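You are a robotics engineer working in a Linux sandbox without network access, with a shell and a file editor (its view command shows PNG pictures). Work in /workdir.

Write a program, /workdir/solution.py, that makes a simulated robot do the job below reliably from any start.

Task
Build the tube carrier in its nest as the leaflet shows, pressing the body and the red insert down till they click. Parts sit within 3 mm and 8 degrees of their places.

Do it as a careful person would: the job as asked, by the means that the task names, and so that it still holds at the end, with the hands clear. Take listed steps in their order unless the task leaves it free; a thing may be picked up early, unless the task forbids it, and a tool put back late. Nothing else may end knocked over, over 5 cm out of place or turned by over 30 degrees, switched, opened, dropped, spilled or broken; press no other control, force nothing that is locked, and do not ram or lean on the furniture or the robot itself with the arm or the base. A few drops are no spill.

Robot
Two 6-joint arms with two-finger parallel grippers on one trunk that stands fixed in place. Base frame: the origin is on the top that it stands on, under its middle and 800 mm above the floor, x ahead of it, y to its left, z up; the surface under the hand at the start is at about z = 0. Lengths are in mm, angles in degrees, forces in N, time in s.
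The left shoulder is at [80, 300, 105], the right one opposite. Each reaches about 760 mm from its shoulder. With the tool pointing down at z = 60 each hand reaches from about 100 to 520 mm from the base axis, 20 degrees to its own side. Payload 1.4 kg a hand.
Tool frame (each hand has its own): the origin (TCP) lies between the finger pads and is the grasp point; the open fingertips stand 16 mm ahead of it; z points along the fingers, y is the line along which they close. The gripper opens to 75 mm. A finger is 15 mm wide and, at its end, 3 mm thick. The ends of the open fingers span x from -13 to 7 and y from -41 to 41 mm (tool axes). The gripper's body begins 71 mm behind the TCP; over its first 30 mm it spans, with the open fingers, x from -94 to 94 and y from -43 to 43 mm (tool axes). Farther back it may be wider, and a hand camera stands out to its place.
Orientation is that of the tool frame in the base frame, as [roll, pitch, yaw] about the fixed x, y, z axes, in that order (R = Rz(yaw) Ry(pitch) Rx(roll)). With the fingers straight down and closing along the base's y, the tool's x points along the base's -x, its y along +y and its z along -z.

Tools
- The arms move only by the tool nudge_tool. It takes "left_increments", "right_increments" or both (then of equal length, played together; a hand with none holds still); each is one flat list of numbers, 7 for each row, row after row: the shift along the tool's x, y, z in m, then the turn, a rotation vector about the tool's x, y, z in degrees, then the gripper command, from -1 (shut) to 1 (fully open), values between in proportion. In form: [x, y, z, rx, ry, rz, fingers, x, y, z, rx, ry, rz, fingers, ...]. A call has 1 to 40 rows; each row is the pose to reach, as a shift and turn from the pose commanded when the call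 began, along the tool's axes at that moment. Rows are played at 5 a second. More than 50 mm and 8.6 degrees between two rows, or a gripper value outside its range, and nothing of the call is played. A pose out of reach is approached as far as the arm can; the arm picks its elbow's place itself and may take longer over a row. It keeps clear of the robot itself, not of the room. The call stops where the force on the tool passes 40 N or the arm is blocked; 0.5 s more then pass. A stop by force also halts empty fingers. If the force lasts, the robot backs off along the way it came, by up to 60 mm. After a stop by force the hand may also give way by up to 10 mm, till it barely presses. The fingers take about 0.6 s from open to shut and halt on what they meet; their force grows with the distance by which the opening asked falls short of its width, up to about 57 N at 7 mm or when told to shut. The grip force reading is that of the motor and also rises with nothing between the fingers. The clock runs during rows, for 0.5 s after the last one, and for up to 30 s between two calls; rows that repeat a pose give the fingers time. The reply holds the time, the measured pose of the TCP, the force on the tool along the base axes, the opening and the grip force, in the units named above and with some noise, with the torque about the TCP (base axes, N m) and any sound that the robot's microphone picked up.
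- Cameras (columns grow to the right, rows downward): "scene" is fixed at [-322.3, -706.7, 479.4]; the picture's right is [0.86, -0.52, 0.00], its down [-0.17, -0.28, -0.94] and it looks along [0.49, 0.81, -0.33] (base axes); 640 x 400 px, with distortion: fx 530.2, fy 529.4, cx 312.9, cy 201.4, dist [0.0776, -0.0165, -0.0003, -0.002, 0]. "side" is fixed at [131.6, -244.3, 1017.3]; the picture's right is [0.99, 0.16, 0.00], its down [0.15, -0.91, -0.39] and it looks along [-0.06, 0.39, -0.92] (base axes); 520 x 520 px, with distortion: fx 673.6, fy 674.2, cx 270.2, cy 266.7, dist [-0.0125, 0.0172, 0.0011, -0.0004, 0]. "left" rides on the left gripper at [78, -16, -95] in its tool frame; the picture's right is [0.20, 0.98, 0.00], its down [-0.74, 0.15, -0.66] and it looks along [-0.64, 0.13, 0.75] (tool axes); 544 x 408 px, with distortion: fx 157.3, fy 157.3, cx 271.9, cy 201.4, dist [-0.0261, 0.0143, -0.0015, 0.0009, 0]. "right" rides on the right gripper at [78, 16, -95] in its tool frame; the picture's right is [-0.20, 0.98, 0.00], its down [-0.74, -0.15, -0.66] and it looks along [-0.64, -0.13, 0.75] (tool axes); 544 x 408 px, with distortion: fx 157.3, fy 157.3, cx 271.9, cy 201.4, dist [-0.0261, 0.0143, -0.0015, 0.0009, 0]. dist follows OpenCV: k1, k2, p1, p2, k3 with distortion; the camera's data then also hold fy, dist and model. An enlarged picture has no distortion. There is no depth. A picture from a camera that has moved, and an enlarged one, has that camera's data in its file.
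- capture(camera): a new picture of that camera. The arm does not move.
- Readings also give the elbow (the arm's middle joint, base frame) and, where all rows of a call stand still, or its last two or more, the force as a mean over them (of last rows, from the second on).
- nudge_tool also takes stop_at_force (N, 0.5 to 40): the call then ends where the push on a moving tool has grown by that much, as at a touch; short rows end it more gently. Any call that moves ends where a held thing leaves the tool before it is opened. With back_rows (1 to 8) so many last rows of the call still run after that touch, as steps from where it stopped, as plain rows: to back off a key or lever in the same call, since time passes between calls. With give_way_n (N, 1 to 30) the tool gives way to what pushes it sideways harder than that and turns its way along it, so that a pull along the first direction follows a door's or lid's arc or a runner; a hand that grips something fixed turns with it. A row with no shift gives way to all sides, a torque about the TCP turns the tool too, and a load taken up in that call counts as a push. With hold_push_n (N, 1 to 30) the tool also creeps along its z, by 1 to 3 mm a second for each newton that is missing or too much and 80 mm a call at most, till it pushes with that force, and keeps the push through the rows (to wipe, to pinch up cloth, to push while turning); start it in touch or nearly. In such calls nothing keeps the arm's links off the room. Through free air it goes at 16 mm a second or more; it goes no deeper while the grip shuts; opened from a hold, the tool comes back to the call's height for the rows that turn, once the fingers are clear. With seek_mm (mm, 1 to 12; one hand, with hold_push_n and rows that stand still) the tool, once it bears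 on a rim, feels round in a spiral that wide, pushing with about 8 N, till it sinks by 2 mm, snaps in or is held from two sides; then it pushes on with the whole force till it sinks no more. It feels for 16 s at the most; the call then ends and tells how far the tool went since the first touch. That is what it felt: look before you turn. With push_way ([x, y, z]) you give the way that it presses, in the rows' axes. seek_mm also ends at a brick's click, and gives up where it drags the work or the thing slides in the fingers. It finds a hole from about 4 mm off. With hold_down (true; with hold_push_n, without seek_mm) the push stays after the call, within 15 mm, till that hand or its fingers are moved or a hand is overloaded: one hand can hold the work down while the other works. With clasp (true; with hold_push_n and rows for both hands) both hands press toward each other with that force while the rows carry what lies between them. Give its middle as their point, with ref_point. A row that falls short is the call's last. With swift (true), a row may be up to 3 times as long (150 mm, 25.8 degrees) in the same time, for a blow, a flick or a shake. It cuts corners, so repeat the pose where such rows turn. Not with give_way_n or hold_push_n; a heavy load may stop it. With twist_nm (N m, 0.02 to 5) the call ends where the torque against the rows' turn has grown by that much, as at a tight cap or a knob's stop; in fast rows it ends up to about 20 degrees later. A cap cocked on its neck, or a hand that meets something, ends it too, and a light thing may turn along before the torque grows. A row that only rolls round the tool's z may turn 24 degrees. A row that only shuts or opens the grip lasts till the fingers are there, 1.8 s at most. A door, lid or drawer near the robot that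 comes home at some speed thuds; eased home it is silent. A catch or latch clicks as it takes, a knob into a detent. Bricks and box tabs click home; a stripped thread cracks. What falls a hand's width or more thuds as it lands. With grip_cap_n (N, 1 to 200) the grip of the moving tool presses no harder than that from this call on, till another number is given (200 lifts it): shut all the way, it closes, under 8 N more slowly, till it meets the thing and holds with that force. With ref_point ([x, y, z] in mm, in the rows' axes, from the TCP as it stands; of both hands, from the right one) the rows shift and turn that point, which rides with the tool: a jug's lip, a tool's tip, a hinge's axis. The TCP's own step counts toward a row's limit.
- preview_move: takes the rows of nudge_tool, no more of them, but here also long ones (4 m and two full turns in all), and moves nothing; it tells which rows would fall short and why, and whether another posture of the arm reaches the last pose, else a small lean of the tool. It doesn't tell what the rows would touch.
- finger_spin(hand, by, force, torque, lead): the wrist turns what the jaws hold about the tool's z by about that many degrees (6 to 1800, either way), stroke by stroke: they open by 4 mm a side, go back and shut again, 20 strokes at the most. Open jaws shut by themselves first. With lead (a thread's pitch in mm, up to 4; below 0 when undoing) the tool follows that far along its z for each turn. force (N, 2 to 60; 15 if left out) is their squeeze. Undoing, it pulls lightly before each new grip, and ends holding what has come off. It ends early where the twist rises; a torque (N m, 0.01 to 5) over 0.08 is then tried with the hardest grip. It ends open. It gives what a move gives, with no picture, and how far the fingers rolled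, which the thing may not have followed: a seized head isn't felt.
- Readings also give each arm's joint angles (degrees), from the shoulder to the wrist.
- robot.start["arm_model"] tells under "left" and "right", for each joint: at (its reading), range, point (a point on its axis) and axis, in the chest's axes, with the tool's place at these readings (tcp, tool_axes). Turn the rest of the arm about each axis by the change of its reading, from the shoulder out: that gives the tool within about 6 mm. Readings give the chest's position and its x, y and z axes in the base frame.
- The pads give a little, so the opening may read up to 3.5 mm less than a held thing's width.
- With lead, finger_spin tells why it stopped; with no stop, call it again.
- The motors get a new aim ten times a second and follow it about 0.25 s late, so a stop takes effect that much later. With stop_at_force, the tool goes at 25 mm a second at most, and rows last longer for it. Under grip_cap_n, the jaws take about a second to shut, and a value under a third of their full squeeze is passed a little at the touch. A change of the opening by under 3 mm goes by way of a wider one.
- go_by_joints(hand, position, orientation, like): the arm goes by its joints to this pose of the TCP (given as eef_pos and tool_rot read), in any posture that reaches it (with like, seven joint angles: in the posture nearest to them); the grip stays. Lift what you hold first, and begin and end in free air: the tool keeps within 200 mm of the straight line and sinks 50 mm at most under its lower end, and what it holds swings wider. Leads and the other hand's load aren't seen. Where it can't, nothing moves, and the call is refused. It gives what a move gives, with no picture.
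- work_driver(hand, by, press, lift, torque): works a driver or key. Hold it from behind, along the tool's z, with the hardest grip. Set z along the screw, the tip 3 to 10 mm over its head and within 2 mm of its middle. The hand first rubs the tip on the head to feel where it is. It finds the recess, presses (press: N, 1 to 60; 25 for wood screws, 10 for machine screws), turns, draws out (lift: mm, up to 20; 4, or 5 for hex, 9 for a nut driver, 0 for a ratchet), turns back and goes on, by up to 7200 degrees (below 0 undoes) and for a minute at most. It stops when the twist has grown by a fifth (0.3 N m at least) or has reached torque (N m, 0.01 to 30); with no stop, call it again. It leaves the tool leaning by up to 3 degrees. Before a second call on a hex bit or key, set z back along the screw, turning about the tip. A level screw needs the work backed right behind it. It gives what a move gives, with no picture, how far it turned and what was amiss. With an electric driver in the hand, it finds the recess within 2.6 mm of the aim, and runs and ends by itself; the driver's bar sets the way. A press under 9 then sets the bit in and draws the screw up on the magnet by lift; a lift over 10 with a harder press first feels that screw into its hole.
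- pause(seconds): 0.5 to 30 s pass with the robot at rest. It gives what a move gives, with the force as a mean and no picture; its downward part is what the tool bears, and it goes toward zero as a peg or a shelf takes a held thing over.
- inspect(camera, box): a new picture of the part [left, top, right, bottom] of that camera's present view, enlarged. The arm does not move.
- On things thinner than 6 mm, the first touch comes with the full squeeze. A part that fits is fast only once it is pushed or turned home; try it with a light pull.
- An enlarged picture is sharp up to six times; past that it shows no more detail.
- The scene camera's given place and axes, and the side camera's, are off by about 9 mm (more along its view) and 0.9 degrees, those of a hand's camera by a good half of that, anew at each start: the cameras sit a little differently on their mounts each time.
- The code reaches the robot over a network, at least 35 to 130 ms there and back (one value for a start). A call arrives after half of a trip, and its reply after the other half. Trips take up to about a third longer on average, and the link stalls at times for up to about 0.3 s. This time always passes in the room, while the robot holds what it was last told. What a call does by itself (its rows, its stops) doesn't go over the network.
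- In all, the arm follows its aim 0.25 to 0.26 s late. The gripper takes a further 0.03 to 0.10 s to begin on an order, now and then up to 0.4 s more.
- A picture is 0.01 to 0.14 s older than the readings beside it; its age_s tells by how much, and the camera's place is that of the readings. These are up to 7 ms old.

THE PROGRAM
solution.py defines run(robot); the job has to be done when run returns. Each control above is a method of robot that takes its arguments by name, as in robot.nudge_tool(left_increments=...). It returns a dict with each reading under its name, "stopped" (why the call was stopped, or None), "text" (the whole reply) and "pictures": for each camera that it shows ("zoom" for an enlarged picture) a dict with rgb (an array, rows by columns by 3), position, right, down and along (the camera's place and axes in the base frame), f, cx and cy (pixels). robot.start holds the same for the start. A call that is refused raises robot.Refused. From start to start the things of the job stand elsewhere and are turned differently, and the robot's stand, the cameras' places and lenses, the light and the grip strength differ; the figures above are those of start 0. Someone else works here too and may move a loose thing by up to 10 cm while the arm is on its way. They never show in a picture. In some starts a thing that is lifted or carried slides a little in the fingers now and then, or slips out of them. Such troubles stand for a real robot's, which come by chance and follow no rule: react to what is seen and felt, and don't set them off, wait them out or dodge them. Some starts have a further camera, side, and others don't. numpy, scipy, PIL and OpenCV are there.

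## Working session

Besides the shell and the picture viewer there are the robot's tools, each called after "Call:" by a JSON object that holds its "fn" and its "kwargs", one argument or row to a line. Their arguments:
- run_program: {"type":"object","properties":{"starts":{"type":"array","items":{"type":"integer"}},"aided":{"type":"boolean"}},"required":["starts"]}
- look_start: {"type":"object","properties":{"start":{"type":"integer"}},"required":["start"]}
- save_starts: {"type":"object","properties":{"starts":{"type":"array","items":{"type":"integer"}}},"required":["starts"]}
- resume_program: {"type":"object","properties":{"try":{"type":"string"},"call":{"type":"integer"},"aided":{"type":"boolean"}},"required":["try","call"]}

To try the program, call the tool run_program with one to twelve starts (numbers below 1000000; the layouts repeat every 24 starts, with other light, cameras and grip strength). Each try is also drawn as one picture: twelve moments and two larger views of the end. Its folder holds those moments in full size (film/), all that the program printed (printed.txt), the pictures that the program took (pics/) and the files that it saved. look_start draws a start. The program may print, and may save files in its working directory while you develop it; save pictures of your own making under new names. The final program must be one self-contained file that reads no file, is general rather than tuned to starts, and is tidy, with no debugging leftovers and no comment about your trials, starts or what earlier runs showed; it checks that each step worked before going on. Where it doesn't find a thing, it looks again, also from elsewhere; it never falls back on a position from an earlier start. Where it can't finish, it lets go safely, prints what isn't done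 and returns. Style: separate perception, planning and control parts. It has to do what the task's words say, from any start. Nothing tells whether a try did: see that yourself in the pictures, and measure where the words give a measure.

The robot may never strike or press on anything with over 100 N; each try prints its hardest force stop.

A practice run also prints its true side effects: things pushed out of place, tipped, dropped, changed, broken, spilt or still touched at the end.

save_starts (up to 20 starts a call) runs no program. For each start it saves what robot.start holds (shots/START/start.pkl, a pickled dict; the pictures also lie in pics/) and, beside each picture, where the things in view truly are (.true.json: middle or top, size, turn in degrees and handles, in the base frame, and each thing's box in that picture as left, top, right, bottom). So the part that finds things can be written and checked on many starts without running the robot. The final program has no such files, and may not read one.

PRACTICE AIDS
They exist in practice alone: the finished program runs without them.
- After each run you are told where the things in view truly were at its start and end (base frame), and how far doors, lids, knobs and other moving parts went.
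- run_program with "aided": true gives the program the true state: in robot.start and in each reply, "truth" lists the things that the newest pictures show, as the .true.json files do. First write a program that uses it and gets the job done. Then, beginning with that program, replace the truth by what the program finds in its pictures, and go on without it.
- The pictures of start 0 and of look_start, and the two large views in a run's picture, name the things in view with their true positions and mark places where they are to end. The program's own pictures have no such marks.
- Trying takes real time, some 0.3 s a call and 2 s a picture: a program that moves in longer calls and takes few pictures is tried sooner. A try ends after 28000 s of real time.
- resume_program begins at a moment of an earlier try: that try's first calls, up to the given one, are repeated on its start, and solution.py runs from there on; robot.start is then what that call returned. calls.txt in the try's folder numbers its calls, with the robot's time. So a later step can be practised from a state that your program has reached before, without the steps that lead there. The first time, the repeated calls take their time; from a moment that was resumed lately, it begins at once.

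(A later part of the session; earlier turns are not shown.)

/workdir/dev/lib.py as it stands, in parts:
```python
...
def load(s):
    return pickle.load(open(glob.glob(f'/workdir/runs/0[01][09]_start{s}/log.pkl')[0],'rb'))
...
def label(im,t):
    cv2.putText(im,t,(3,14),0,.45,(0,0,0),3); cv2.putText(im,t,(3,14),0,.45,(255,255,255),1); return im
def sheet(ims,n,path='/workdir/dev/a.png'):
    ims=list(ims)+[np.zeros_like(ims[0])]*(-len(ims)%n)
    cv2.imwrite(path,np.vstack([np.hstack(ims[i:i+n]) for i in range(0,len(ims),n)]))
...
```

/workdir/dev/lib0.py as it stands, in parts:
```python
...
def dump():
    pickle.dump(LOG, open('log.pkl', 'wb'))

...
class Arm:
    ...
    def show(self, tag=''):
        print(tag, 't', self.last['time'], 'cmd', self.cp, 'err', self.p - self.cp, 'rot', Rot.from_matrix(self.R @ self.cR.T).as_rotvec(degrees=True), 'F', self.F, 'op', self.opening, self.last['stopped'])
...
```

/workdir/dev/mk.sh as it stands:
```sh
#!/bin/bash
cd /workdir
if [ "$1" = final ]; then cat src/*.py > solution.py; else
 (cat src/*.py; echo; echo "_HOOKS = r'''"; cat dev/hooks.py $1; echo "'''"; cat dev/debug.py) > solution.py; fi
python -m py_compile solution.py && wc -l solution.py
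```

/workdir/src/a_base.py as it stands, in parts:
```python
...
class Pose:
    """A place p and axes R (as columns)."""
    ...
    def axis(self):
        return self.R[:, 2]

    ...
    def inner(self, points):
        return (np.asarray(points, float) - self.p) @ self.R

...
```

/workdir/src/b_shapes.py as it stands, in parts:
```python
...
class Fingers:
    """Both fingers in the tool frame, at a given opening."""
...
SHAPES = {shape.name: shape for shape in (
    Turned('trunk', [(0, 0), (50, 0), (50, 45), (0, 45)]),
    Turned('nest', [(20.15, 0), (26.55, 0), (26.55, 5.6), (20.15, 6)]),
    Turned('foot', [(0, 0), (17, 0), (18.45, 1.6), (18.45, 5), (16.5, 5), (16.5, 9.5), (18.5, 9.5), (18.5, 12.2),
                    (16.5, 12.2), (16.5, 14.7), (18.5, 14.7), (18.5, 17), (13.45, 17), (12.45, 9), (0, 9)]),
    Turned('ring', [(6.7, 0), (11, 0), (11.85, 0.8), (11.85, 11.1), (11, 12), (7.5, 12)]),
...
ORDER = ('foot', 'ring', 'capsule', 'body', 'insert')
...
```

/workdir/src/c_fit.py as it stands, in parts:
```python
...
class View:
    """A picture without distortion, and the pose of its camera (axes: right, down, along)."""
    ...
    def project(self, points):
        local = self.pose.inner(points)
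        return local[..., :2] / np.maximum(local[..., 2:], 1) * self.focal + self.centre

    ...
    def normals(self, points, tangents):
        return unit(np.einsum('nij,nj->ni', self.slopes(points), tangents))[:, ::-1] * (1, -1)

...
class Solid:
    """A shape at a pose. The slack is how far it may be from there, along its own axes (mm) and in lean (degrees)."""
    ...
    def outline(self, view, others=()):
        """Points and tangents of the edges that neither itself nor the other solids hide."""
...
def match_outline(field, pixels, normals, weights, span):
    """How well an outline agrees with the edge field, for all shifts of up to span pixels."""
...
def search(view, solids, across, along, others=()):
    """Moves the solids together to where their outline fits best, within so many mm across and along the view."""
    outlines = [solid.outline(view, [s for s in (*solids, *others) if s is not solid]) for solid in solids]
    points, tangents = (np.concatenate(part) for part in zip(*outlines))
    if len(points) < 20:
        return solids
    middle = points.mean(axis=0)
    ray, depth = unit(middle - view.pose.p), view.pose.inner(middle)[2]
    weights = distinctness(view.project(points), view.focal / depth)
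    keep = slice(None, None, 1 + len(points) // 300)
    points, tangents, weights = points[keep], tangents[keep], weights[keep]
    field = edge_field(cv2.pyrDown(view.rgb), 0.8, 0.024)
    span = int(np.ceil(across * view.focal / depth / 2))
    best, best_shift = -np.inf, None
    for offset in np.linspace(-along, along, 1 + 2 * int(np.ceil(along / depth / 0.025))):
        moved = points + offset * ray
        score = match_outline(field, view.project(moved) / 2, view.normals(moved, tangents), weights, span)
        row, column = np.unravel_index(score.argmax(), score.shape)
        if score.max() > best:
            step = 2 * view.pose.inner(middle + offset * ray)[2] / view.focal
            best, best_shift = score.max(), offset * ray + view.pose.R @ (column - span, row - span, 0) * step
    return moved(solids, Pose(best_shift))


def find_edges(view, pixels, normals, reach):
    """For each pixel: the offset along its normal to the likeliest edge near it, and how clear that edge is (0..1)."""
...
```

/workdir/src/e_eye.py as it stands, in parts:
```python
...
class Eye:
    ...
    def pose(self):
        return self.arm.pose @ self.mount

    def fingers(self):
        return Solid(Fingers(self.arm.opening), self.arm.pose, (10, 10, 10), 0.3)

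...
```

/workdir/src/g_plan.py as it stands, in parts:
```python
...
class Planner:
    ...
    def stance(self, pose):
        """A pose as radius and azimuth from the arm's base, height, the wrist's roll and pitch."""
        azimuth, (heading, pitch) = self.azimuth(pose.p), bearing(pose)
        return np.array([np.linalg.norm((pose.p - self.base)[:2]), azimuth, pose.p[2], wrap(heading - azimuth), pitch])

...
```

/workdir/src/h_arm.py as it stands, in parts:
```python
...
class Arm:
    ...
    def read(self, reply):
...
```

```bash
cd /workdir && cat > dev/debug.py <<'E'


# ---------------- debugging harness (dev builds only)
import pickle, traceback, time as _time, builtins
np.set_printoptions(precision=1, suppress=True, linewidth=200)
_LOG = []; _N = [0]; _T = [0.0]; _OUT = []; _SUM = []
def _p(*a): _OUT.append(' '.join(map(str, a)))
def _s(*a): _p(*a); _SUM.append(_OUT[-1])
class _Rec:
    def __init__(self, robot):
        self.robot = robot; self.start = robot.start; self.Refused = robot.Refused
        _LOG.append(('start', {}, robot.start))
    def __getattr__(self, name):
        def f(**kw):
            r = getattr(self.robot, name)(**kw)
            _LOG.append((name, kw, r)); _N[0] += 1
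            if 'time' in r and r['time'] is not None: _T[0] = r['time']
            if name == 'nudge_tool':
                side = 'left' if 'left_increments' in kw else 'right'
                rows = np.reshape(kw[side + '_increments'], (-1, 7))
                extra = {k: v for k, v in r.items() if not k.startswith(('left_', 'right_', 'chest', 'stopped in', 'stops so')) and k not in ('time', 'text', 'pictures', 'truth') and v is not None and 'joints allow' not in k}
                _p('   #%d t%.0f %s n%d d%s g%.0f %s -> p%s F%s op%.1f %s' % (_N[0], r['time'], side[0], len(rows), rows[-1, :3] * 1000, (rows[-1, 6] + 1) * 37.5,
                      'feel' if 'stop_at_force' in kw else '', np.array(r[side + '_eef_pos']), np.array(r[side + '_wrist_force']), r[side + '_opening'], extra or ''))
                if extra: _SUM.append('#%d %s' % (_N[0], ' '.join(str(v)[:70] for v in extra.values())))
            elif r.get('heard'): _s('#%d heard' % _N[0], r['heard'])
            if r.get('truth'): _p('      truth', ' '.join('%s%s' % (t['name'].split()[-1], t['centre']) for t in r['truth'] if t['name'].split()[-1] in ORDER))
            return r
        return f
def _name(solid): return getattr(solid.shape, 'name', 'fingers')
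def _draw(view, solids, others=(), k=1.0):
    im = cv2.resize((255 * (np.clip(view.rgb[:, :, ::-1], 0, 255) / 255) ** .75).astype('uint8'), None, fx=k, fy=k)
    for s in solids:
        P, T = s.outline(view, [o for o in (*solids, *others) if o is not s])
        if len(P) == 0: continue
        uv = view.project(P); off, cl = find_edges(view, uv, view.normals(P, T), 2)
        for p, o, w in zip(uv, off, cl):
            cv2.circle(im, (int(p[0] * k * 16), int(p[1] * k * 16)), 12, (0, 255, 0) if w > .3 and abs(o) < 1 else (0, 255, 255), -1, cv2.LINE_AA, 4)
    return im
_FITS = {}
def _keep(view, solids, others=()): _FITS[_N[0]] = (view, list(solids), list(others))
def _flush():
    pickle.dump({n: (v.pose.p, v.pose.R, [(_name(s), s.pose.p, s.pose.R, s.support) for s in ss], [(o.shape.half * 2, o.pose.p, o.pose.R) for o in os]) for n, (v, ss, os) in _FITS.items()}, open('fits.pkl', 'wb'))
def _trace(cls, meth, after=None):
    old = getattr(cls, meth)
    def new(self, *a, **kw):
        if after is None: _p('== %s %s #%d t%.0f' % (meth, ' '.join(x for x in a if isinstance(x, str)), _N[0], _T[0]))
        try:
            r = old(self, *a, **kw)
        except Failure as e:
            if not hasattr(e, 'told'): _s('#%d !! %s: %s' % (_N[0], meth, e)); e.told = 1
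            raise
        if after: after(self, r, *a, **kw)
        return r
    setattr(cls, meth, new)
def _sol(s): return '%s p%s lean%s sup %.2f' % (_name(s), s.pose.p, np.degrees(s.pose.axis[:2]), s.support)
exec(_HOOKS)
_run = run
def run(robot):
    t0 = _time.time()
    try:
        _run(_Rec(robot))
    except Exception:
        _s(traceback.format_exc()[-500:])
    finally:
        _flush()
        open('trace.txt', 'w').write('\n'.join(_OUT))
        pickle.dump(_LOG, open('log.pkl', 'wb'))
        print('\n'.join(_SUM)[-600:])
        print('END calls %d pics %d t %.0f real %.0f cpu %.0f' % (_N[0], sum(n in ('capture', 'inspect') for n, _, _ in _LOG), _T[0], _time.time() - t0, _time.process_time()))
E
cat > dev/hooks.py <<'E'
for m in ('survey', 'pick', 'place', 'grip', 'put_in', 'snap_home', 'release', 'check_seat', 'set_down', 'recover'):
    if hasattr(Builder, m): _trace(Builder, m)
_trace(Bench, 'refresh', lambda b, r, e, n: _p('  refreshed trunk', _sol(b.trunk), 'clutter', [_sol(c) for c in b.clutter], 'leaflet', b.leaflet and b.leaflet.frame.p))
_trace(Eye, 'calibrate', lambda e, r: _p('  mount', e.mount.p, 'trust %.2f' % e.trust))
_V = [None]
_trace(Eye, 'zoom', lambda e, r, *a: _V.__setitem__(0, r))
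_trace(Eye, 'wide', lambda e, r: _keep(r, [], [e.fingers()]))
def _ident(e, r, hints):
    _keep(_V[0], [r] if r else [], [e.fingers()])
    _p('  #%d identify' % _N[0], [(h.name, round(h.score, 2)) for h in hints], hints[0].base, '->', r and _sol(r))
_trace(Eye, 'identify', _ident)
def _look(e, r, solids, doubt):
    _keep(_V[0], list(r) + e.arm.load(), [e.fingers()])
    t = '  #%d look ' % _N[0]
    if r: t += _sol(r[0]) + ''.join(' | %s %s %.2f' % (_name(s), r[0].pose.inner(s.pose.p), s.support) for s in r[1:])
    if r and _name(r[0]) != 'nest': t += ' in tool %s' % e.arm.pose.inner(r[0].pose.p)
    if e.arm.held:
        t += ' || held ' + _sol(e.arm.held)
        if r: w = e.arm.load()[0].pose; t += ' at %s lean %s' % (r[0].pose.inner(w.p), np.degrees(w.axis @ r[0].pose.R)[:2])
    _p(t)
_trace(Eye, 'look', _look)
_trace(Builder, 'way_to_part', lambda b, r, n: _p('  way', b.arm.planner.stance(r.hover), 'clear %.0f' % r.clearance))
E
cat > dev/show.py <<'E'
# usage: show.py RUN n n n ...   -> dev/a.png with the fits drawn
exec(open('/workdir/dev/lib.py').read())
def run_dir(tag): return sorted(glob.glob('/workdir/runs/*%s' % tag))[-1]
def shots(tag):
    d = run_dir(tag); return pickle.load(open(d + '/log.pkl', 'rb')), pickle.load(open(d + '/fits.pkl', 'rb'))
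def shot(L, F, n):
    p, R, ss, os = F[n]; pics = L[n][2]['pictures']
    v = View(pics.get('zoom') or next(iter(pics.values())), Pose(p, R))
    return v, [Solid(SHAPES[a], Pose(b, c), support=d) for a, b, c, d in ss], [Solid(Fingers(o), Pose(b, c)) for o, b, c in os]
def picture(v, solids, others, dots=True):
    im = (255 * (np.clip(v.rgb[:, :, ::-1], 0, 255) / 255) ** .8).astype('uint8').copy()
    for s in solids if dots else ():
        P, T = s.outline(v, [o for o in (*solids, *others) if o is not s])
        if len(P) == 0: continue
        uv = v.project(P); off, cl = find_edges(v, uv, v.normals(P, T), 2)
        for p, o, w in zip(uv, off, cl):
            cv2.circle(im, (int(p[0] * 16), int(p[1] * 16)), 14, (0, 255, 0) if w > .3 and abs(o) < 1 else (0, 255, 255), -1, cv2.LINE_AA, 4)
    return cv2.resize(im, (544, 408))
if __name__ == '__main__' and 'show.py' in sys.argv[0]:
    ims = []
    for a in sys.argv[1:]:
        if 'start' in a: L, F = shots(a); tag = a; continue
        n = int(a); v, ss, os = shot(L, F, abs(n))
        ims.append(label(picture(v, ss, os, n > 0), '%s #%d ' % (tag, abs(n)) + ' '.join('%s %.2f' % (s.shape.name[:4], s.support) for s in ss)))
    sheet(ims, min(3, len(ims)) if len(ims) != 4 else 2)
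E
bash dev/mk.sh
```

```text
1364 solution.py
```

Call:
{"fn": "run_program", "kwargs": {
  "starts": [14,0,5]
}}

```text
start 14: the program ran to its end; ended at 0 s after 1 calls; force stops 0; side effects: none; picture: runs/015_start14/film.png
truly, at the start (base frame, mm): ribbed carrier foot middle [90.0, 126.0, 9.0], turned 58.0 degrees; brass ballast ring middle [117.0, 38.0, 6.0], turned 148.0 degrees; blue chip capsule middle [108.0, -125.0, 6.0], turned -113.0 degrees; numbered carrier body middle [224.0, 280.0, 15.0], turned 42.0 degrees; red funnel insert middle [222.0, 174.0, 14.0], turned 119.0 degrees; red plug middle [377.0, -277.0, 7.0], turned -90.0 degrees; blue plug middle [377.0, -343.0, 7.0], turned -90.0 degrees; red plug middle [377.0, -213.0, 7.0], turned -90.0 degrees; carrier leaflet middle [444.0, 206.0, 133.0], turned -92.0 degrees; green plug middle [377.0, -147.0, 7.0], turned -90.0 degrees; red lead middle [250.0, -245.0, 3.0]; green plug middle [377.0, -83.0, 7.0], turned -90.0 degrees; green lead middle [250.0, -115.0, 3.0]
truly, at the end (base frame, mm): ribbed carrier foot middle [90.0, 126.0, 9.0], turned 58.0 degrees; brass ballast ring middle [117.0, 38.0, 6.0], turned 148.0 degrees; blue chip capsule middle [108.0, -125.0, 6.0], turned -113.0 degrees; numbered carrier body middle [224.0, 280.0, 15.0], turned 42.0 degrees; red funnel insert middle [222.0, 174.0, 14.0], turned 119.0 degrees; red plug middle [377.0, -277.0, 7.0], turned -90.0 degrees; blue plug middle [377.0, -343.0, 7.0], turned -90.0 degrees; red plug middle [377.0, -213.0, 7.0], turned -90.0 degrees; carrier leaflet middle [444.0, 206.0, 133.0], turned -92.0 degrees; green plug middle [377.0, -147.0, 7.0], turned -90.0 degrees; red lead middle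 [250.0, -245.0, 3.0]; green plug middle [377.0, -83.0, 7.0], turned -90.0 degrees; green lead middle [250.0, -115.0, 3.0]
 r = old(self, *a, **kw)
  File "solution.py", line 1067, in survey
    arm.eye.calibrate()
    ~~~~~~~~~~~~~~~~~^^
  File "solution.py", line 1343, in new
    r = old(self, *a, **kw)
  File "solution.py", line 576, in calibrate
    fingers = refine(view, search(view, [self.fingers()], 18, 18))[0]
                           ~~~~~~^^^^^^^^^^^^^^^^^^^^^^^^^^^^^^^^
  File "solution.py", line 339, in search
    return moved(solids, Pose(best_shift))
TypeError: 'numpy.ndarray' object is not callable

END calls 1 pics 1 t 0 real 2 cpu 1

start 0: the program ran to its end; ended at 0 s after 1 calls; force stops 0; side effects: none; picture: runs/015_start0/film.png
truly, at the start (base frame, mm): ribbed carrier foot middle [171.0, 138.0, 9.0], turned -89.0 degrees; brass ballast ring middle [175.0, -8.0, 6.0], turned 91.0 degrees; blue chip capsule middle [166.0, -45.0, 6.0], turned -113.0 degrees; numbered carrier body middle [37.0, 160.0, 15.0], turned -123.0 degrees; red funnel insert middle [216.0, 235.0, 14.0], turned 148.0 degrees; red plug middle [327.0, -327.0, 7.0], turned -90.0 degrees; carrier leaflet middle [407.0, 227.0, 133.0], turned -92.0 degrees; red plug middle [327.0, -263.0, 7.0], turned -90.0 degrees; blue plug middle [327.0, -393.0, 7.0], turned -90.0 degrees; green plug middle [327.0, -197.0, 7.0], turned -90.0 degrees; red lead middle [200.0, -295.0, 3.0]; green plug middle [327.0, -133.0, 7.0], turned -90.0 degrees; green lead middle [200.0, -165.0, 3.0]
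truly, at the end (base frame, mm): ribbed carrier foot middle [171.0, 138.0, 9.0], turned -89.0 degrees; brass ballast ring middle [175.0, -8.0, 6.0], turned 91.0 degrees; blue chip capsule middle [166.0, -45.0, 6.0], turned -113.0 degrees; numbered carrier body middle [37.0, 160.0, 15.0], turned -123.0 degrees; red funnel insert middle [216.0, 235.0, 14.0], turned 148.0 degrees; red plug middle [327.0, -327.0, 7.0], turned -90.0 degrees; carrier leaflet middle [407.0, 227.0, 133.0], turned -92.0 degrees; red plug middle [327.0, -263.0, 7.0], turned -90.0 degrees; blue plug middle [327.0, -393.0, 7.0], turned -90.0 degrees; green plug middle [327.0, -197.0, 7.0], turned -90.0 degrees; red lead middle [200.0, -295.0, 3.0]; green plug middle [327.0, -133.0, 7.0], turned -90.0 degrees; green lead middle [200.0, -165.0, 3.0]
 r = old(self, *a, **kw)
  File "solution.py", line 1067, in survey
    arm.eye.calibrate()
    ~~~~~~~~~~~~~~~~~^^
  File "solution.py", line 1343, in new
    r = old(self, *a, **kw)
  File "solution.py", line 576, in calibrate
    fingers = refine(view, search(view, [self.fingers()], 18, 18))[0]
                           ~~~~~~^^^^^^^^^^^^^^^^^^^^^^^^^^^^^^^^
  File "solution.py", line 339, in search
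    return moved(solids, Pose(best_shift))
TypeError: 'numpy.ndarray' object is not callable

END calls 1 pics 1 t 0 real 2 cpu 1

start 5: the program ran to its end; ended at 0 s after 1 calls; force stops 0; side effects: none; picture: runs/015_start5/film.png
truly, at the start (base frame, mm): ribbed carrier foot middle [274.0, 334.0, 9.0], turned 32.0 degrees; brass ballast ring middle [305.0, 142.0, 6.0], turned -77.0 degrees; blue chip capsule middle [268.0, 146.0, 6.0], turned 161.0 degrees; numbered carrier body middle [173.0, 244.0, 15.0], turned 56.0 degrees; red funnel insert middle [223.0, 57.0, 14.0], turned -128.0 degrees; blue plug middle [377.0, -293.0, 7.0], turned -90.0 degrees; red plug middle [377.0, -227.0, 7.0], turned -90.0 degrees; carrier leaflet middle [461.0, 305.0, 133.0], turned -89.0 degrees; red plug middle [377.0, -163.0, 7.0], turned -90.0 degrees; red lead middle [250.0, -195.0, 3.0]; green plug middle [377.0, -97.0, 7.0], turned -90.0 degrees; green plug middle [377.0, -33.0, 7.0], turned -90.0 degrees; green lead middle [250.0, -65.0, 3.0]
truly, at the end (base frame, mm): ribbed carrier foot middle [274.0, 334.0, 9.0], turned 32.0 degrees; brass ballast ring middle [305.0, 142.0, 6.0], turned -77.0 degrees; blue chip capsule middle [268.0, 146.0, 6.0], turned 161.0 degrees; numbered carrier body middle [173.0, 244.0, 15.0], turned 56.0 degrees; red funnel insert middle [223.0, 57.0, 14.0], turned -128.0 degrees; blue plug middle [377.0, -293.0, 7.0], turned -90.0 degrees; red plug middle [377.0, -227.0, 7.0], turned -90.0 degrees; carrier leaflet middle [461.0, 305.0, 133.0], turned -89.0 degrees; red plug middle [377.0, -163.0, 7.0], turned -90.0 degrees; red lead middle [250.0, -195.0, 3.0]; green plug middle [377.0, -97.0, 7.0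], turned -90.0 degrees; green plug middle [377.0, -33.0, 7.0], turned -90.0 degrees; green lead middle [250.0, -65.0, 3.0]
 r = old(self, *a, **kw)
  File "solution.py", line 1067, in survey
    arm.eye.calibrate()
    ~~~~~~~~~~~~~~~~~^^
  File "solution.py", line 1343, in new
    r = old(self, *a, **kw)
  File "solution.py", line 576, in calibrate
    fingers = refine(view, search(view, [self.fingers()], 18, 18))[0]
                           ~~~~~~^^^^^^^^^^^^^^^^^^^^^^^^^^^^^^^^
  File "solution.py", line 339, in search
    return moved(solids, Pose(best_shift))
TypeError: 'numpy.ndarray' object is not callable

END calls 1 pics 1 t 0 real 2 cpu 1
```

```bash
cd /workdir && python - <<'E'
p='src/c_fit.py'; s=open(p).read()
s=s.replace("""        moved = points + offset * ray
        score = match_outline(field, view.project(moved) / 2, view.normals(moved, tangents), weights, span)""","""        tried = points + offset * ray
        score = match_outline(field, view.project(tried) / 2, view.normals(tried, tangents), weights, span)""")
open(p,'w').write(s)
E
python -m pyflakes --version; bash dev/mk.sh
```

```text
1364 solution.py
python3.13: No module named pyflakes
```

Call:
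{"fn": "run_program", "kwargs": {
  "starts": [14]
}}

```text
start 14: the program ran to its end; ended at 578 s after 307 calls; force stops 0; side effects: none; picture: runs/016_start14/film.png
truly, at the start (base frame, mm): ribbed carrier foot middle [90.0, 126.0, 9.0], turned 58.0 degrees; brass ballast ring middle [117.0, 38.0, 6.0], turned 148.0 degrees; blue chip capsule middle [108.0, -125.0, 6.0], turned -113.0 degrees; numbered carrier body middle [224.0, 280.0, 15.0], turned 42.0 degrees; red funnel insert middle [222.0, 174.0, 14.0], turned 119.0 degrees; red plug middle [377.0, -277.0, 7.0], turned -90.0 degrees; blue plug middle [377.0, -343.0, 7.0], turned -90.0 degrees; red plug middle [377.0, -213.0, 7.0], turned -90.0 degrees; carrier leaflet middle [444.0, 206.0, 133.0], turned -92.0 degrees; green plug middle [377.0, -147.0, 7.0], turned -90.0 degrees; red lead middle [250.0, -245.0, 3.0]; green plug middle [377.0, -83.0, 7.0], turned -90.0 degrees; green lead middle [250.0, -115.0, 3.0]
truly, at the end (base frame, mm): ribbed carrier foot middle [184.0, 100.0, 15.0], turned 70.0 degrees; brass ballast ring middle [183.0, 100.0, 21.0], turned 33.0 degrees; blue chip capsule middle [183.0, 99.0, 21.0], turned 11.0 degrees; numbered carrier body middle [184.0, 100.0, 38.0], turned -40.0 degrees; red funnel insert middle [184.0, 100.0, 46.0], turned 98.0 degrees; red plug middle [377.0, -277.0, 7.0], turned -90.0 degrees; blue plug middle [377.0, -343.0, 7.0], turned -90.0 degrees; red plug middle [377.0, -213.0, 7.0], turned -90.0 degrees; green plug middle [377.0, -147.0, 7.0], turned -90.0 degrees; red lead middle [250.0, -245.0, 3.0]; green plug middle [377.0, -83.0, 7.0], turned -90.0 degrees; green lead middle [250.0, -115.0, 3.0];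 carrier leaflet middle [444.0, 206.0, 133.0], turned -92.0 degrees
#65 !! grip: the ring has moved
#96 !! pick: cannot get over the ring
#259 snap
#302 snap
END calls 307 pics 125 t 578 real 1244 cpu 345
```

```bash
cd /workdir && sed -n '/== pick ring/,/== place ring/p' runs/016_start14/trace.txt | cut -c1-190 | head -90
```

```text
== pick ring #55 t92
== survey  #55 t92
  way [271.2 -78.5 105.    0.    0. ] clear 28
   #56 t96 l n4 d[-19.7 -94.    0.2] g40  -> p[114.3  34.7 107.1] F[ 0.1  1.  -0.4] op40.0 
  #58 look nest p[186.4  93.3  10.7] lean[-0.5  0.9] sup 0.90 | foot [0.6 0.1 0. ] 0.89
  #59 identify [('ring', 0.95), ('body', 0.84), ('insert', 0.8), ('foot', 0.78)] [119.  33.   0.] -> ring p[118.5  35.    5.2] lean[-0.2  0.8] sup 0.78
  refreshed trunk trunk p[-0.6 -0.1  2. ] lean[0.2 0.8] sup 0.70 clutter [] leaflet [343.9 272.9   0. ]
  way [271.9 -77.6 105.    0.    0. ] clear 28
   #60 t108 l n1 d[-1.   4.2  2.1] g40  -> p[117.8  33.9 105.2] F[-0.8  0.4  0.4] op40.0 
  #61 look ring p[119.4  35.5   5.4] lean[-0.1  1.1] sup 0.77 in tool [ 0.8  1.9 99.9]
== grip ring #61 t108
   #62 t110 l n3 d[ 0.5  1.3 51.9] g40  -> p[120.2  34.1  55. ] F[0.1 0.1 0.1] op40.0 
   #63 t111 l n1 d[ 1.  -0.3  1.7] g40  -> p[119.7  36.2  53. ] F[-1.  -0.1 -0.2] op40.0 
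   #64 t112 l n1 d[-0.5 -0.3 -0.3] g40  -> p[119.7  36.2  53. ] F[-0.3 -0.1  0.5] op40.0 
  #65 look ring p[119.9  43.    2.8] lean[-0.1  1.1] sup 0.02 in tool [ 6.2  1.7 50.2]
#65 !! grip: the ring has moved
   #66 t113 l n2 d[-0.  0. -0.] g40  -> p[119.7  36.2  53. ] F[-0.2  0.3 -0.1] op40.0 
   #67 t114 l n3 d[  0.4   0.  -52. ] g40  -> p[119.4  36.3 101.1] F[ 0.3 -0.2 -1.1] op40.0 
== survey  #67 t114
== pick ring #67 t114
== survey  #67 t114
  mount [ 76.1 -15.4 -95.2] trust 0.99
  #69 identify [('ring', 0.95), ('insert', 0.93), ('body', 0.92), ('foot', 0.84)] [242. 173.   0.] -> insert p[227.7 165.8   5.2] lean[-0.7  0.5] sup 0.94
  #70 identify [('ring', 0.94), ('body', 0.75), ('insert', 0.68), ('foot', 0.65)] [72.  4.  0.] -> ring p[72.7  7.3  6. ] lean[-0.  1.] sup 0.94
  way [292.  -86.4 105.   98.9 -20. ] clear 15
   #71 t126 l n16 d[-18.3 -45.9  -4.2] g40  -> p[ 78.5   7.1 107. ] F[ 1.  -1.4  0.1] op40.0 
  refreshed trunk trunk p[-1.6 -2.2  1.4] lean[0.2 1. ] sup 0.65 clutter [] leaflet [343.9 272.9   0. ]
== survey  #72 t126
  mount [ 76.1 -15.4 -95.2] trust 0.99
   #74 t138 l n14 d[-196.1  219.9  -91.2] g75  -> p[240.8 268.2 125.2] F[ 0.1 -1.2  0.3] op74.7 
  mount [ 76.1 -15.4 -95.2] trust 0.99
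   #76 t142 l n6 d[  33.2 -105.8    0.9] g75  -> p[190.2 170.8 125.5] F[-0.1 -0.9  0.5] op74.7 
  mount [ 76.1 -15.4 -95.2] trust 0.99
  #78 identify [('ring', 0.97), ('insert', 0.82), ('body', 0.74), ('foot', 0.66)] [68. 12.  0.] -> ring p[68.4 13.7  2.9] lean[-0.1  0.2] sup 0.85
  way [284.5 -87.2 105.  108.9 -20. ] clear 12
   #79 t152 l n12 d[ -27.6 -191.8   20.3] g40  -> p[ 74.5  16.9 102.7] F[0.  0.1 0.1] op40.2 
  refreshed trunk trunk p[-3.2 -2.8  0.9] lean[0.2 1.7] sup 0.66 clutter [] leaflet [343.9 272.9   0. ]
== survey  #80 t152
  mount [ 76.1 -15.4 -95.2] trust 0.99
   #82 t163 l n14 d[-226.2  172.5 -103.6] g75  -> p[240.7 265.8 124.2] F[-0.1 -0.6  1.1] op74.8 
  mount [ 76.1 -15.4 -95.2] trust 0.99
   #84 t168 l n6 d[  32.8 -103.6    0. ] g75  -> p[191.2 170.  125. ] F[ 0.5 -0.9  0.6] op74.8 
  mount [ 76.1 -15.4 -95.2] trust 0.99
  #86 identify [('ring', 0.97), ('insert', 0.81), ('body', 0.74), ('foot', 0.66)] [69. 13.  0.] -> ring p[70.6 12.8  2.7] lean[-0.4  0.2] sup 0.85
  way [285.4 -86.8 105.  108.9 -20. ] clear 15
   #87 t176 l n12 d[ -28.7 -190.9   19.8] g40  -> p[ 77.5  16.6 103.1] F[ 0.2 -0.3 -0.4] op39.7 
  refreshed trunk trunk p[-2.5 -2.8  0.9] lean[0.1 2. ] sup 0.63 clutter [] leaflet [343.9 272.9   0. ]
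== survey  #88 t176
  mount [ 76.1 -15.4 -95.2] trust 0.99
   #90 t188 l n14 d[-225.8  171.3 -102.2] g75  -> p[240.8 266.8 124.3] F[ 0.6  0.8 -0.5] op74.8 
  mount [ 76.1 -15.4 -95.2] trust 0.99
   #92 t192 l n6 d[  32.7 -104.6    0.5] g75  -> p[190.3 169.7 124. ] F[ 0.2 -1.4  1. ] op74.8 
  mount [ 76.1 -15.4 -95.2] trust 0.99
  #94 identify [('ring', 0.97), ('insert', 0.81), ('body', 0.74), ('foot', 0.66)] [68. 12.  0.] -> ring p[68.7 13.2  2.4] lean[-0.2  0.2] sup 0.85
  way [285.  -87.2 105.  108.9 -20. ] clear 13
   #95 t202 l n12 d[ -27.3 -191.2   19. ] g40  -> p[ 74.7  16.5 104.1] F[ 0.5 -0.6  1. ] op40.1 
  refreshed trunk trunk p[-2.9 -3.6  0.7] lean[0.1 2.3] sup 0.67 clutter [] leaflet [343.9 272.9   0. ]
#96 !! pick: cannot get over the ring
   #97 t208 l n2 d[ 0. -0.  0.] g40  -> p[ 73.8  16.9 103.5] F[ 0.7 -0.4  0.9] op40.1 
== survey  #97 t208
== pick ring #97 t208
== survey  #97 t208
  mount [ 76.1 -15.4 -95.2] trust 0.99
   #99 t214 l n14 d[-226.4  173.2 -103. ] g75  -> p[240.6 267.1 124.9] F[ 0.9 -0.5 -0.3] op74.9 
  mount [ 76.1 -15.4 -95.2] trust 0.99
   #101 t218 l n6 d[  32.3 -104.9    0.9] g75  -> p[191.1 170.7 124.5] F[ 0.   0.1 -0.6] op74.9 
  mount [ 76.1 -15.4 -95.2] trust 0.99
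  #103 identify [('ring', 0.97), ('insert', 0.82), ('body', 0.75), ('foot', 0.66)] [68. 13.  0.] -> ring p[68.8 13.5  1.4] lean[-0.3  0.1] sup 0.86
  way [284.7 -87.1 105.  108.9 -20. ] clear 14
   #104 t226 l n12 d[ -26.2 -192.4   18.3] g40  -> p[ 74.9  16.5 104.6] F[ 1.2 -1.2  1.5] op39.3 
  refreshed trunk trunk p[-2.7 -3.4  1.3] lean[-0.1  2.4] sup 0.63 clutter [] leaflet [343.9 272.9   0. ]
== survey  #105 t226
  mount [ 76.1 -15.4 -95.2] trust 0.99
   #107 t237 l n14 d[-226.5  171.9 -103.9] g75  -> p[242.1 265.5 124.8] F[ 0.2 -0.2  0.1] op74.9 
  mount [ 76.1 -15.4 -95.2] trust 0.99
   #109 t241 l n6 d[  33.5 -103.8    0.3] g75  -> p[191.7 170.7 125.3] F[ 0.4 -0.3 -0.6] op74.9 
  mount [ 76.1 -15.4 -95.2] trust 0.99
  #111 identify [('ring', 0.97), ('insert', 0.81), ('body', 0.74), ('foot', 0.66)] [68. 12.  0.] -> ring p[68.6 13.8  1.8] lean[-0.1  0.2] sup 0.83
  way [284.4 -87.2 105.  108.9 -20. ] clear 14
   #112 t250 l n12 d[ -25.3 -192.7   20. ] g40  -> p[ 73.7  17.3 103.4] F[ 1.2 -0.9  0.6] op39.8 
  refreshed trunk trunk p[-2.7 -3.6  1.7] lean[-0.3  2.5] sup 0.65 clutter [] leaflet [343.9 272.9   0. ]
== survey  #113 t250
  mount [ 76.1 -15.4 -95.2] trust 0.99
   #115 t259 l n14 d[-227.   171.7 -103.2] g75  -> p[240.6 265.3 123.9] F[-0.1 -0.8  0.2] op75.0 
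  mount [ 76.1 -15.4 -95.2] trust 0.99
   #117 t263 l n6 d[  32.8 -103.1   -0.3] g75  -> p[191.7 170.7 125.3] F[1.8 0.  0.8] op75.0 
  mount [ 76.1 -15.4 -95.2] trust 0.99
  #119 identify [('ring', 0.97), ('insert', 0.81), ('body', 0.75), ('foot', 0.66)] [67. 12.  0.] -> ring p[67.7 13.5  2.2] lean[-0.1  0.2] sup 0.85
  way [284.6 -87.4 105.  108.9 -20. ] clear 13
   #120 t271 l n12 d[ -25.7 -193.3   20.8] g40  -> p[ 74.   17.9 103.5] F[ 0.1 -0.3  0.5] op39.8 
```

```bash
cd /workdir && python dev/show.py start14 72 80 && sed -n '/#120 /,/== place ring/p' runs/016_start14/trace.txt | cut -c1-170 | tail -32
```

```text
   #120 t271 l n12 d[ -25.7 -193.3   20.8] g40  -> p[ 74.   17.9 103.5] F[ 0.1 -0.3  0.5] op39.8 
  #122 identify [('ring', 0.5)] [70.  2.  0.] -> ring p[71.6  2.7  5.5] lean[-0.4  1.1] sup 0.99
  refreshed trunk trunk p[-1.4 -3.6  1.7] lean[-0.4  2.5] sup 0.63 clutter [] leaflet [343.9 272.9   0. ]
  way [296.6 -86.7 105.   98.9 -20. ] clear 14
   #123 t279 l n2 d[  2.3 -14.2  -0.9] g40  -> p[ 75.9   3.4 105.6] F[-0.5  0.8  0.1] op39.8 
  #124 look ring p[69.5  3.6  6.1] lean[-0.3  1.1] sup 0.99 in tool [-28.3   1.9  95.6]
== grip ring #124 t279
   #125 t281 l n3 d[-17.3   1.6  47.9] g40  -> p[75.   4.2 57.2] F[-0.4 -0.1  0.4] op39.8 
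   #126 t282 l n1 d[-1.2  0.8  2.3] g40  -> p[74.4  5.1 54.1] F[ 0.4 -0.5  0.4] op39.8 
   #127 t282 l n1 d[-0.3  0.1 -0.7] g40  -> p[75.1  5.5 54.1] F[0.5 0.  0. ] op39.8 
  #128 look ring p[70.2  3.8  5.1] lean[-0.3  1.3] sup 0.99 in tool [-12.1  -0.5  47.8]
   #129 t284 l n1 d[-5.2 -0.1 12.5] g40  -> p[75.6  5.4 40.6] F[0.1 0.7 0.3] op39.8 
  #130 look ring p[70.7  3.7  4.7] lean[-0.2  1.1] sup 0.99 in tool [-7.6 -0.6 35.4]
   #131 t285 l n1 d[-1.5 -0.2  2.4] g40  -> p[75.5  4.7 37.7] F[-0.6 -0.8 -0.3] op39.8 
   #132 t286 l n1 d[-0.7  0.2 -0.3] g40  -> p[75.9  4.9 37.7] F[0.2 0.  0.1] op39.8 
  #133 look ring p[70.5  3.9  4.7] lean[-0.3  1.3] sup 0.99 in tool [-6.2  0.3 32.9]
   #134 t289 l n6 d[-4.1  0.3  9.6] g40 feel -> p[76.5  5.4 26.9] F[-0.4 -0.6 -0.1] op39.8 
  #135 look ring p[70.3  4.   4.4] lean[-0.3  1.2] sup 0.99 in tool [-1.8  0.1 23.3]
   #136 t291 l n2 d[0. 0. 0.] g0  -> p[76.   5.9 26. ] F[0.  0.4 0.5] op22.9 
   #137 t292 l n2 d[  6.9   0.3 -18.8] g0  -> p[76.1  7.6 43.6] F[ 0.  -0.7 -1.9] op22.9 
  #138 look  || held ring p[-1.5 -0.1 22.5] lean[19.7  0.2] sup 0.94
   #139 t295 l n4 d[ 21.3   0.1 -57.6] g0  -> p[ 76.7   7.7 103.8] F[-0.5 -0.1 -0.4] op22.9 
== place ring #139 t295
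```

View /workdir/dev/a.png

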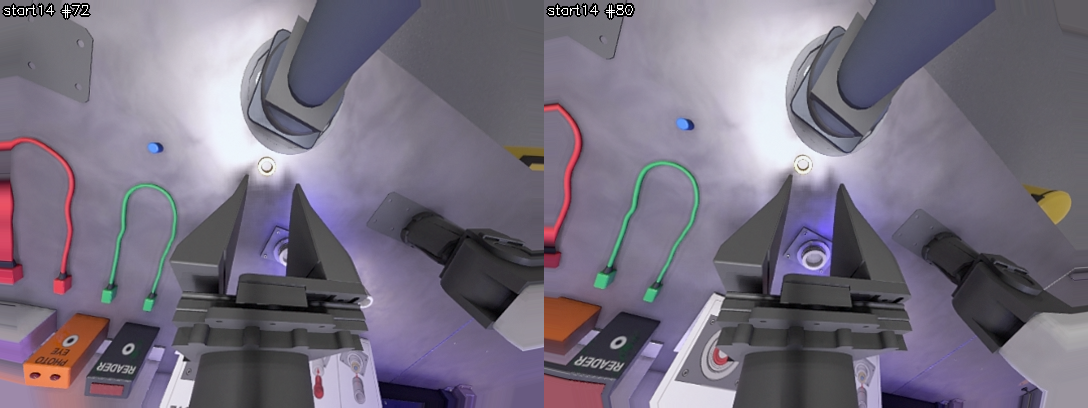

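```bash
cd /workdir && sed -n '/== place ring/,/== pick capsule/p;/== place insert/,$p' runs/016_start14/trace.txt | cut -c1-220
```

```text
== place ring #139 t295
   #140 t302 l n24 d[-113.7   56.4  -43.2] g0  -> p[182.2  87.1 107.1] F[ 0.2 -0.2 -1.2] op22.9 
  #141 look nest p[186.5  98.5  12.6] lean[-0.1 -1.6] sup 0.90 | foot [ 0.6  0.5 -0. ] 0.83 || held ring p[-1.5 -0.2 22.4] lean[19.6  0.3] sup 0.93 at [-1.4 -4.  73.1] lean [0.3 2.1]
== put_in ring #141 t302
   #142 t306 l n2 d[-7.4 -0.8 35.8] g0  -> p[184.8  90.5  73.1] F[ 0.4 -0.6  0. ] op22.9 
   #143 t306 l n1 d[-0.2 -0.8  2.2] g0  -> p[184.5  92.   70.2] F[ 0.2 -0.8  0.2] op22.9 
   #144 t307 l n1 d[ 0.  -0.2 -0.8] g0  -> p[184.   91.9  70.4] F[-0.5  0.6 -0.4] op22.9 
  #145 look nest p[185.3  97.   11.7] lean[0.3 0.2] sup 0.89 | foot [ 0.6  0.2 -0. ] 0.88 || held ring p[-1.5 -0.2 22.3] lean[19.6  0.7] sup 0.96 at [ 1.4  0.9 37.4] lean [-0.1 -1.9]
   #146 t311 l n1 d[-5.3 -0.6 12.1] g0  -> p[184.5  92.6  57.4] F[ 0.6 -1.2  0.1] op22.9 
   #147 t312 l n1 d[-1.1 -0.5 -0.1] g0  -> p[183.6  92.1  56.6] F[ 1.2 -1.2 -0.5] op22.9 
   #148 t312 l n1 d[-0.3 -0.2 -0.7] g0  -> p[183.8  92.2  56.6] F[ 0.4  0.5 -0.9] op22.9 
   #149 t313 l n1 d[-0.4 -0.2 -0.7] g0  -> p[183.5  92.3  56.8] F[ 0.   0.2 -0.6] op22.9 
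  #150 look nest p[184.9  96.8  11.5] lean[0.5 0.2] sup 0.89 | foot [ 0.5  0.2 -0. ] 0.93 || held ring p[-1.5 -0.3 22.3] lean[19.6  0.8] sup 0.98 at [ 1.3  1.2 23.9] lean [-0.3 -0.8]
   #151 t317 l n1 d[-1.6 -0.2  1.9] g0  -> p[182.9  90.7  56.3] F[ 0.1 -0.3 -0.7] op22.9 
   #152 t318 l n1 d[-0.3 -0.4  1.8] g0  -> p[183.1  90.8  55.2] F[-0.5 -1.4  1. ] op22.9 
   #153 t319 l n1 d[-0.  -0.5  0.8] g0  -> p[182.2  91.7  53.7] F[ 0.5  0.2 -0.6] op22.9 
  #154 look nest p[184.5  96.7  11.4] lean[ 0.7 -0.2] sup 0.88 | foot [ 0.6 -0.  -0. ] 0.62 || held ring p[-1.4 -0.3 22.3] lean[19.6  0.9] sup 0.98 at [ 0.4  0.7 20.9] lean [-0.6 -0.2]
   #155 t324 l n5 d[-3.6  0.3  8. ] g0 feel -> p[182.3  90.3  46.1] F[-0.1  0.3  0.1] op22.9 
  #156 look nest p[184.6  96.3  11.3] lean[0.6 0.1] sup 0.87 | foot [ 0.5  0.2 -0. ] 0.89 || held ring p[-1.4 -0.3 22.3] lean[19.7  0.9] sup 0.97 at [ 0.6 -0.5 13.4] lean [-0.5 -0.1]
== release ring #156 t324
   #157 t328 l n2 d[0. 0. 0.] g35  -> p[182.3  91.4  44.8] F[ 0.6 -1.  -0.5] op34.7 
   #158 t329 l n2 d[ 10.5   0.7 -28.1] g35  -> p[182.6  91.4  72.7] F[-0.1  0.  -0.9] op34.7 
== check_seat ring #158 t329
  #159 look nest p[184.9  96.8  11.9] lean[0.5 0. ] sup 0.91 | foot [0.5 0.2 0. ] 0.94 | ring [0.4 0.5 9. ] 0.89
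   #160 t334 l n2 d[ 11.4   0.2 -30.2] g35  -> p[182.4  91.8 105.2] F[-0.3  1.2 -0.5] op34.7 
== survey  #160 t334
== pick capsule #160 t334
== place insert #287 t540
   #288 t542 l n4 d[-13.5 -81.2  -8.9] g0  -> p[183.5 101.2 114.3] F[-0.8  1.1 -0.1] op25.5 
  #289 look nest p[183.8  99.1   9.6] lean[-0.3  0.2] sup 0.87 | foot [ 0.8 -0.   0. ] 0.73 | body [ 0.8 -0.  17. ] 0.87 || held insert p[ 0.9  0.1 37.6] lean[ 0.9 -0.8] sup 0.65 at [-0.7  3.1 67.2] lean [-0.2 -0.6]
== put_in insert #289 t542
   #290 t548 l n1 d[-3.5 -0.4  1.1] g0  -> p[185.4  97.7 113.7] F[-0.3  1.4 -0.1] op25.5 
  #291 look nest p[184.2  98.4   9.9] lean[-0.4  0.4] sup 0.91 | foot [ 0.9 -0.  -0. ] 0.80 | body [ 0.9  0.  17. ] 0.88 || held insert p[ 0.9  0.2 37.6] lean[ 0.9 -0.9] sup 0.63 at [ 0.9  0.1 66.3] lean [-0.2 -0.8]
   #292 t553 l n1 d[-0.3  0.  13.3] g0  -> p[186.1  97.4 102.4] F[ 0.3 -0.5 -0.2] op25.5 
   #293 t553 l n1 d[ 0.3 -0.3  2. ] g0  -> p[185.3  97.8  99.5] F[-0.8 -0.2  0.8] op25.5 
   #294 t554 l n1 d[-0.2 -0.  -0.9] g0  -> p[185.1  98.2  99.8] F[ 0.4 -0.4 -0.6] op25.5 
  #295 look nest p[184.1  98.8   9.7] lean[-0.4  0.5] sup 0.89 | foot [ 0.9 -0.  -0. ] 0.87 | body [ 0.9 -0.  17. ] 0.86 || held insert p[ 0.9  0.3 37.6] lean[ 0.9 -0.9] sup 0.62 at [ 0.6  0.3 52.5] lean [-0.2 -1. ]
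   #296 t560 l n1 d[-0.3  0.   2. ] g0  -> p[185.3  97.   99.7] F[-0.5  0.7 -0.1] op25.5 
   #297 t561 l n1 d[0.5 0.3 1.9] g0  -> p[185.5  97.   97.2] F[ 0.3  0.8 -0.1] op25.5 
   #298 t561 l n1 d[ 0.6  0.2 -0.6] g0  -> p[185.5  97.3  97.3] F[-0.1 -0.3 -0.5] op25.5 
  #299 look nest p[184.4  98.4   9.8] lean[-0.4  0.5] sup 0.90 | foot [ 0.9 -0.1 -0. ] 0.86 | body [ 0.9 -0.  17. ] 0.89 || held insert p[ 0.9  0.3 37.5] lean[ 0.9 -1. ] sup 0.64 at [ 0.9 -0.3 50. ] lean [-0.2 -0.9]
   #300 t569 l n12 d[-0.4  0.3 23.5] g0 feel -> p[185.6  97.7  74.8] F[-1.  -0.6  0.6] op25.5 
  #301 look nest p[184.7  98.4   9.7] lean[-0.5  0.6] sup 0.89 | foot [ 0.9 -0.  -0. ] 0.87 | body [ 0.9 -0.1 17. ] 0.94 || held insert p[ 0.9  0.3 37.5] lean[ 0.9 -1. ] sup 0.70 at [ 0.4  0.3 27.6] lean [-0.1 -1. ]
== snap_home insert #301 t569
   #302 t574 l n1 d[-0.1  0.   4. ] g0  -> p[185.8  97.   73.2] F[-0.8 -0.3  1.6] op25.5 {'heard': 'snap'}
   #303 t575 l n1 d[-0.1  0.   3. ] g0  -> p[185.9  97.   72.8] F[ 0.  -1.1  7. ] op25.5 
== release insert #303 t575
   #304 t576 l n1 d[-0.9 -0.6 -7. ] g0  -> p[185.1  97.1  73.6] F[-0.1  1.7 -0.3] op25.5 
   #305 t577 l n2 d[-0.  0.  0.] g38  -> p[185.6  97.1  73.5] F[ 0.9 -0.5  0.1] op37.9 
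   #306 t578 l n2 d[  0.9  -0.2 -30. ] g38  -> p[185.   97.5  99.8] F[-0.5  0.2 -0.7] op37.9 
== check_seat insert #306 t578
  #307 look nest p[183.6  98.8  10.3] lean[-0.3  0.6] sup 0.86 | foot [ 0.8 -0.2  0. ] 0.87 | body [ 0.8 -0.2 17. ] 0.90 | insert [ 0.8 -0.2 26. ] 0.87
```

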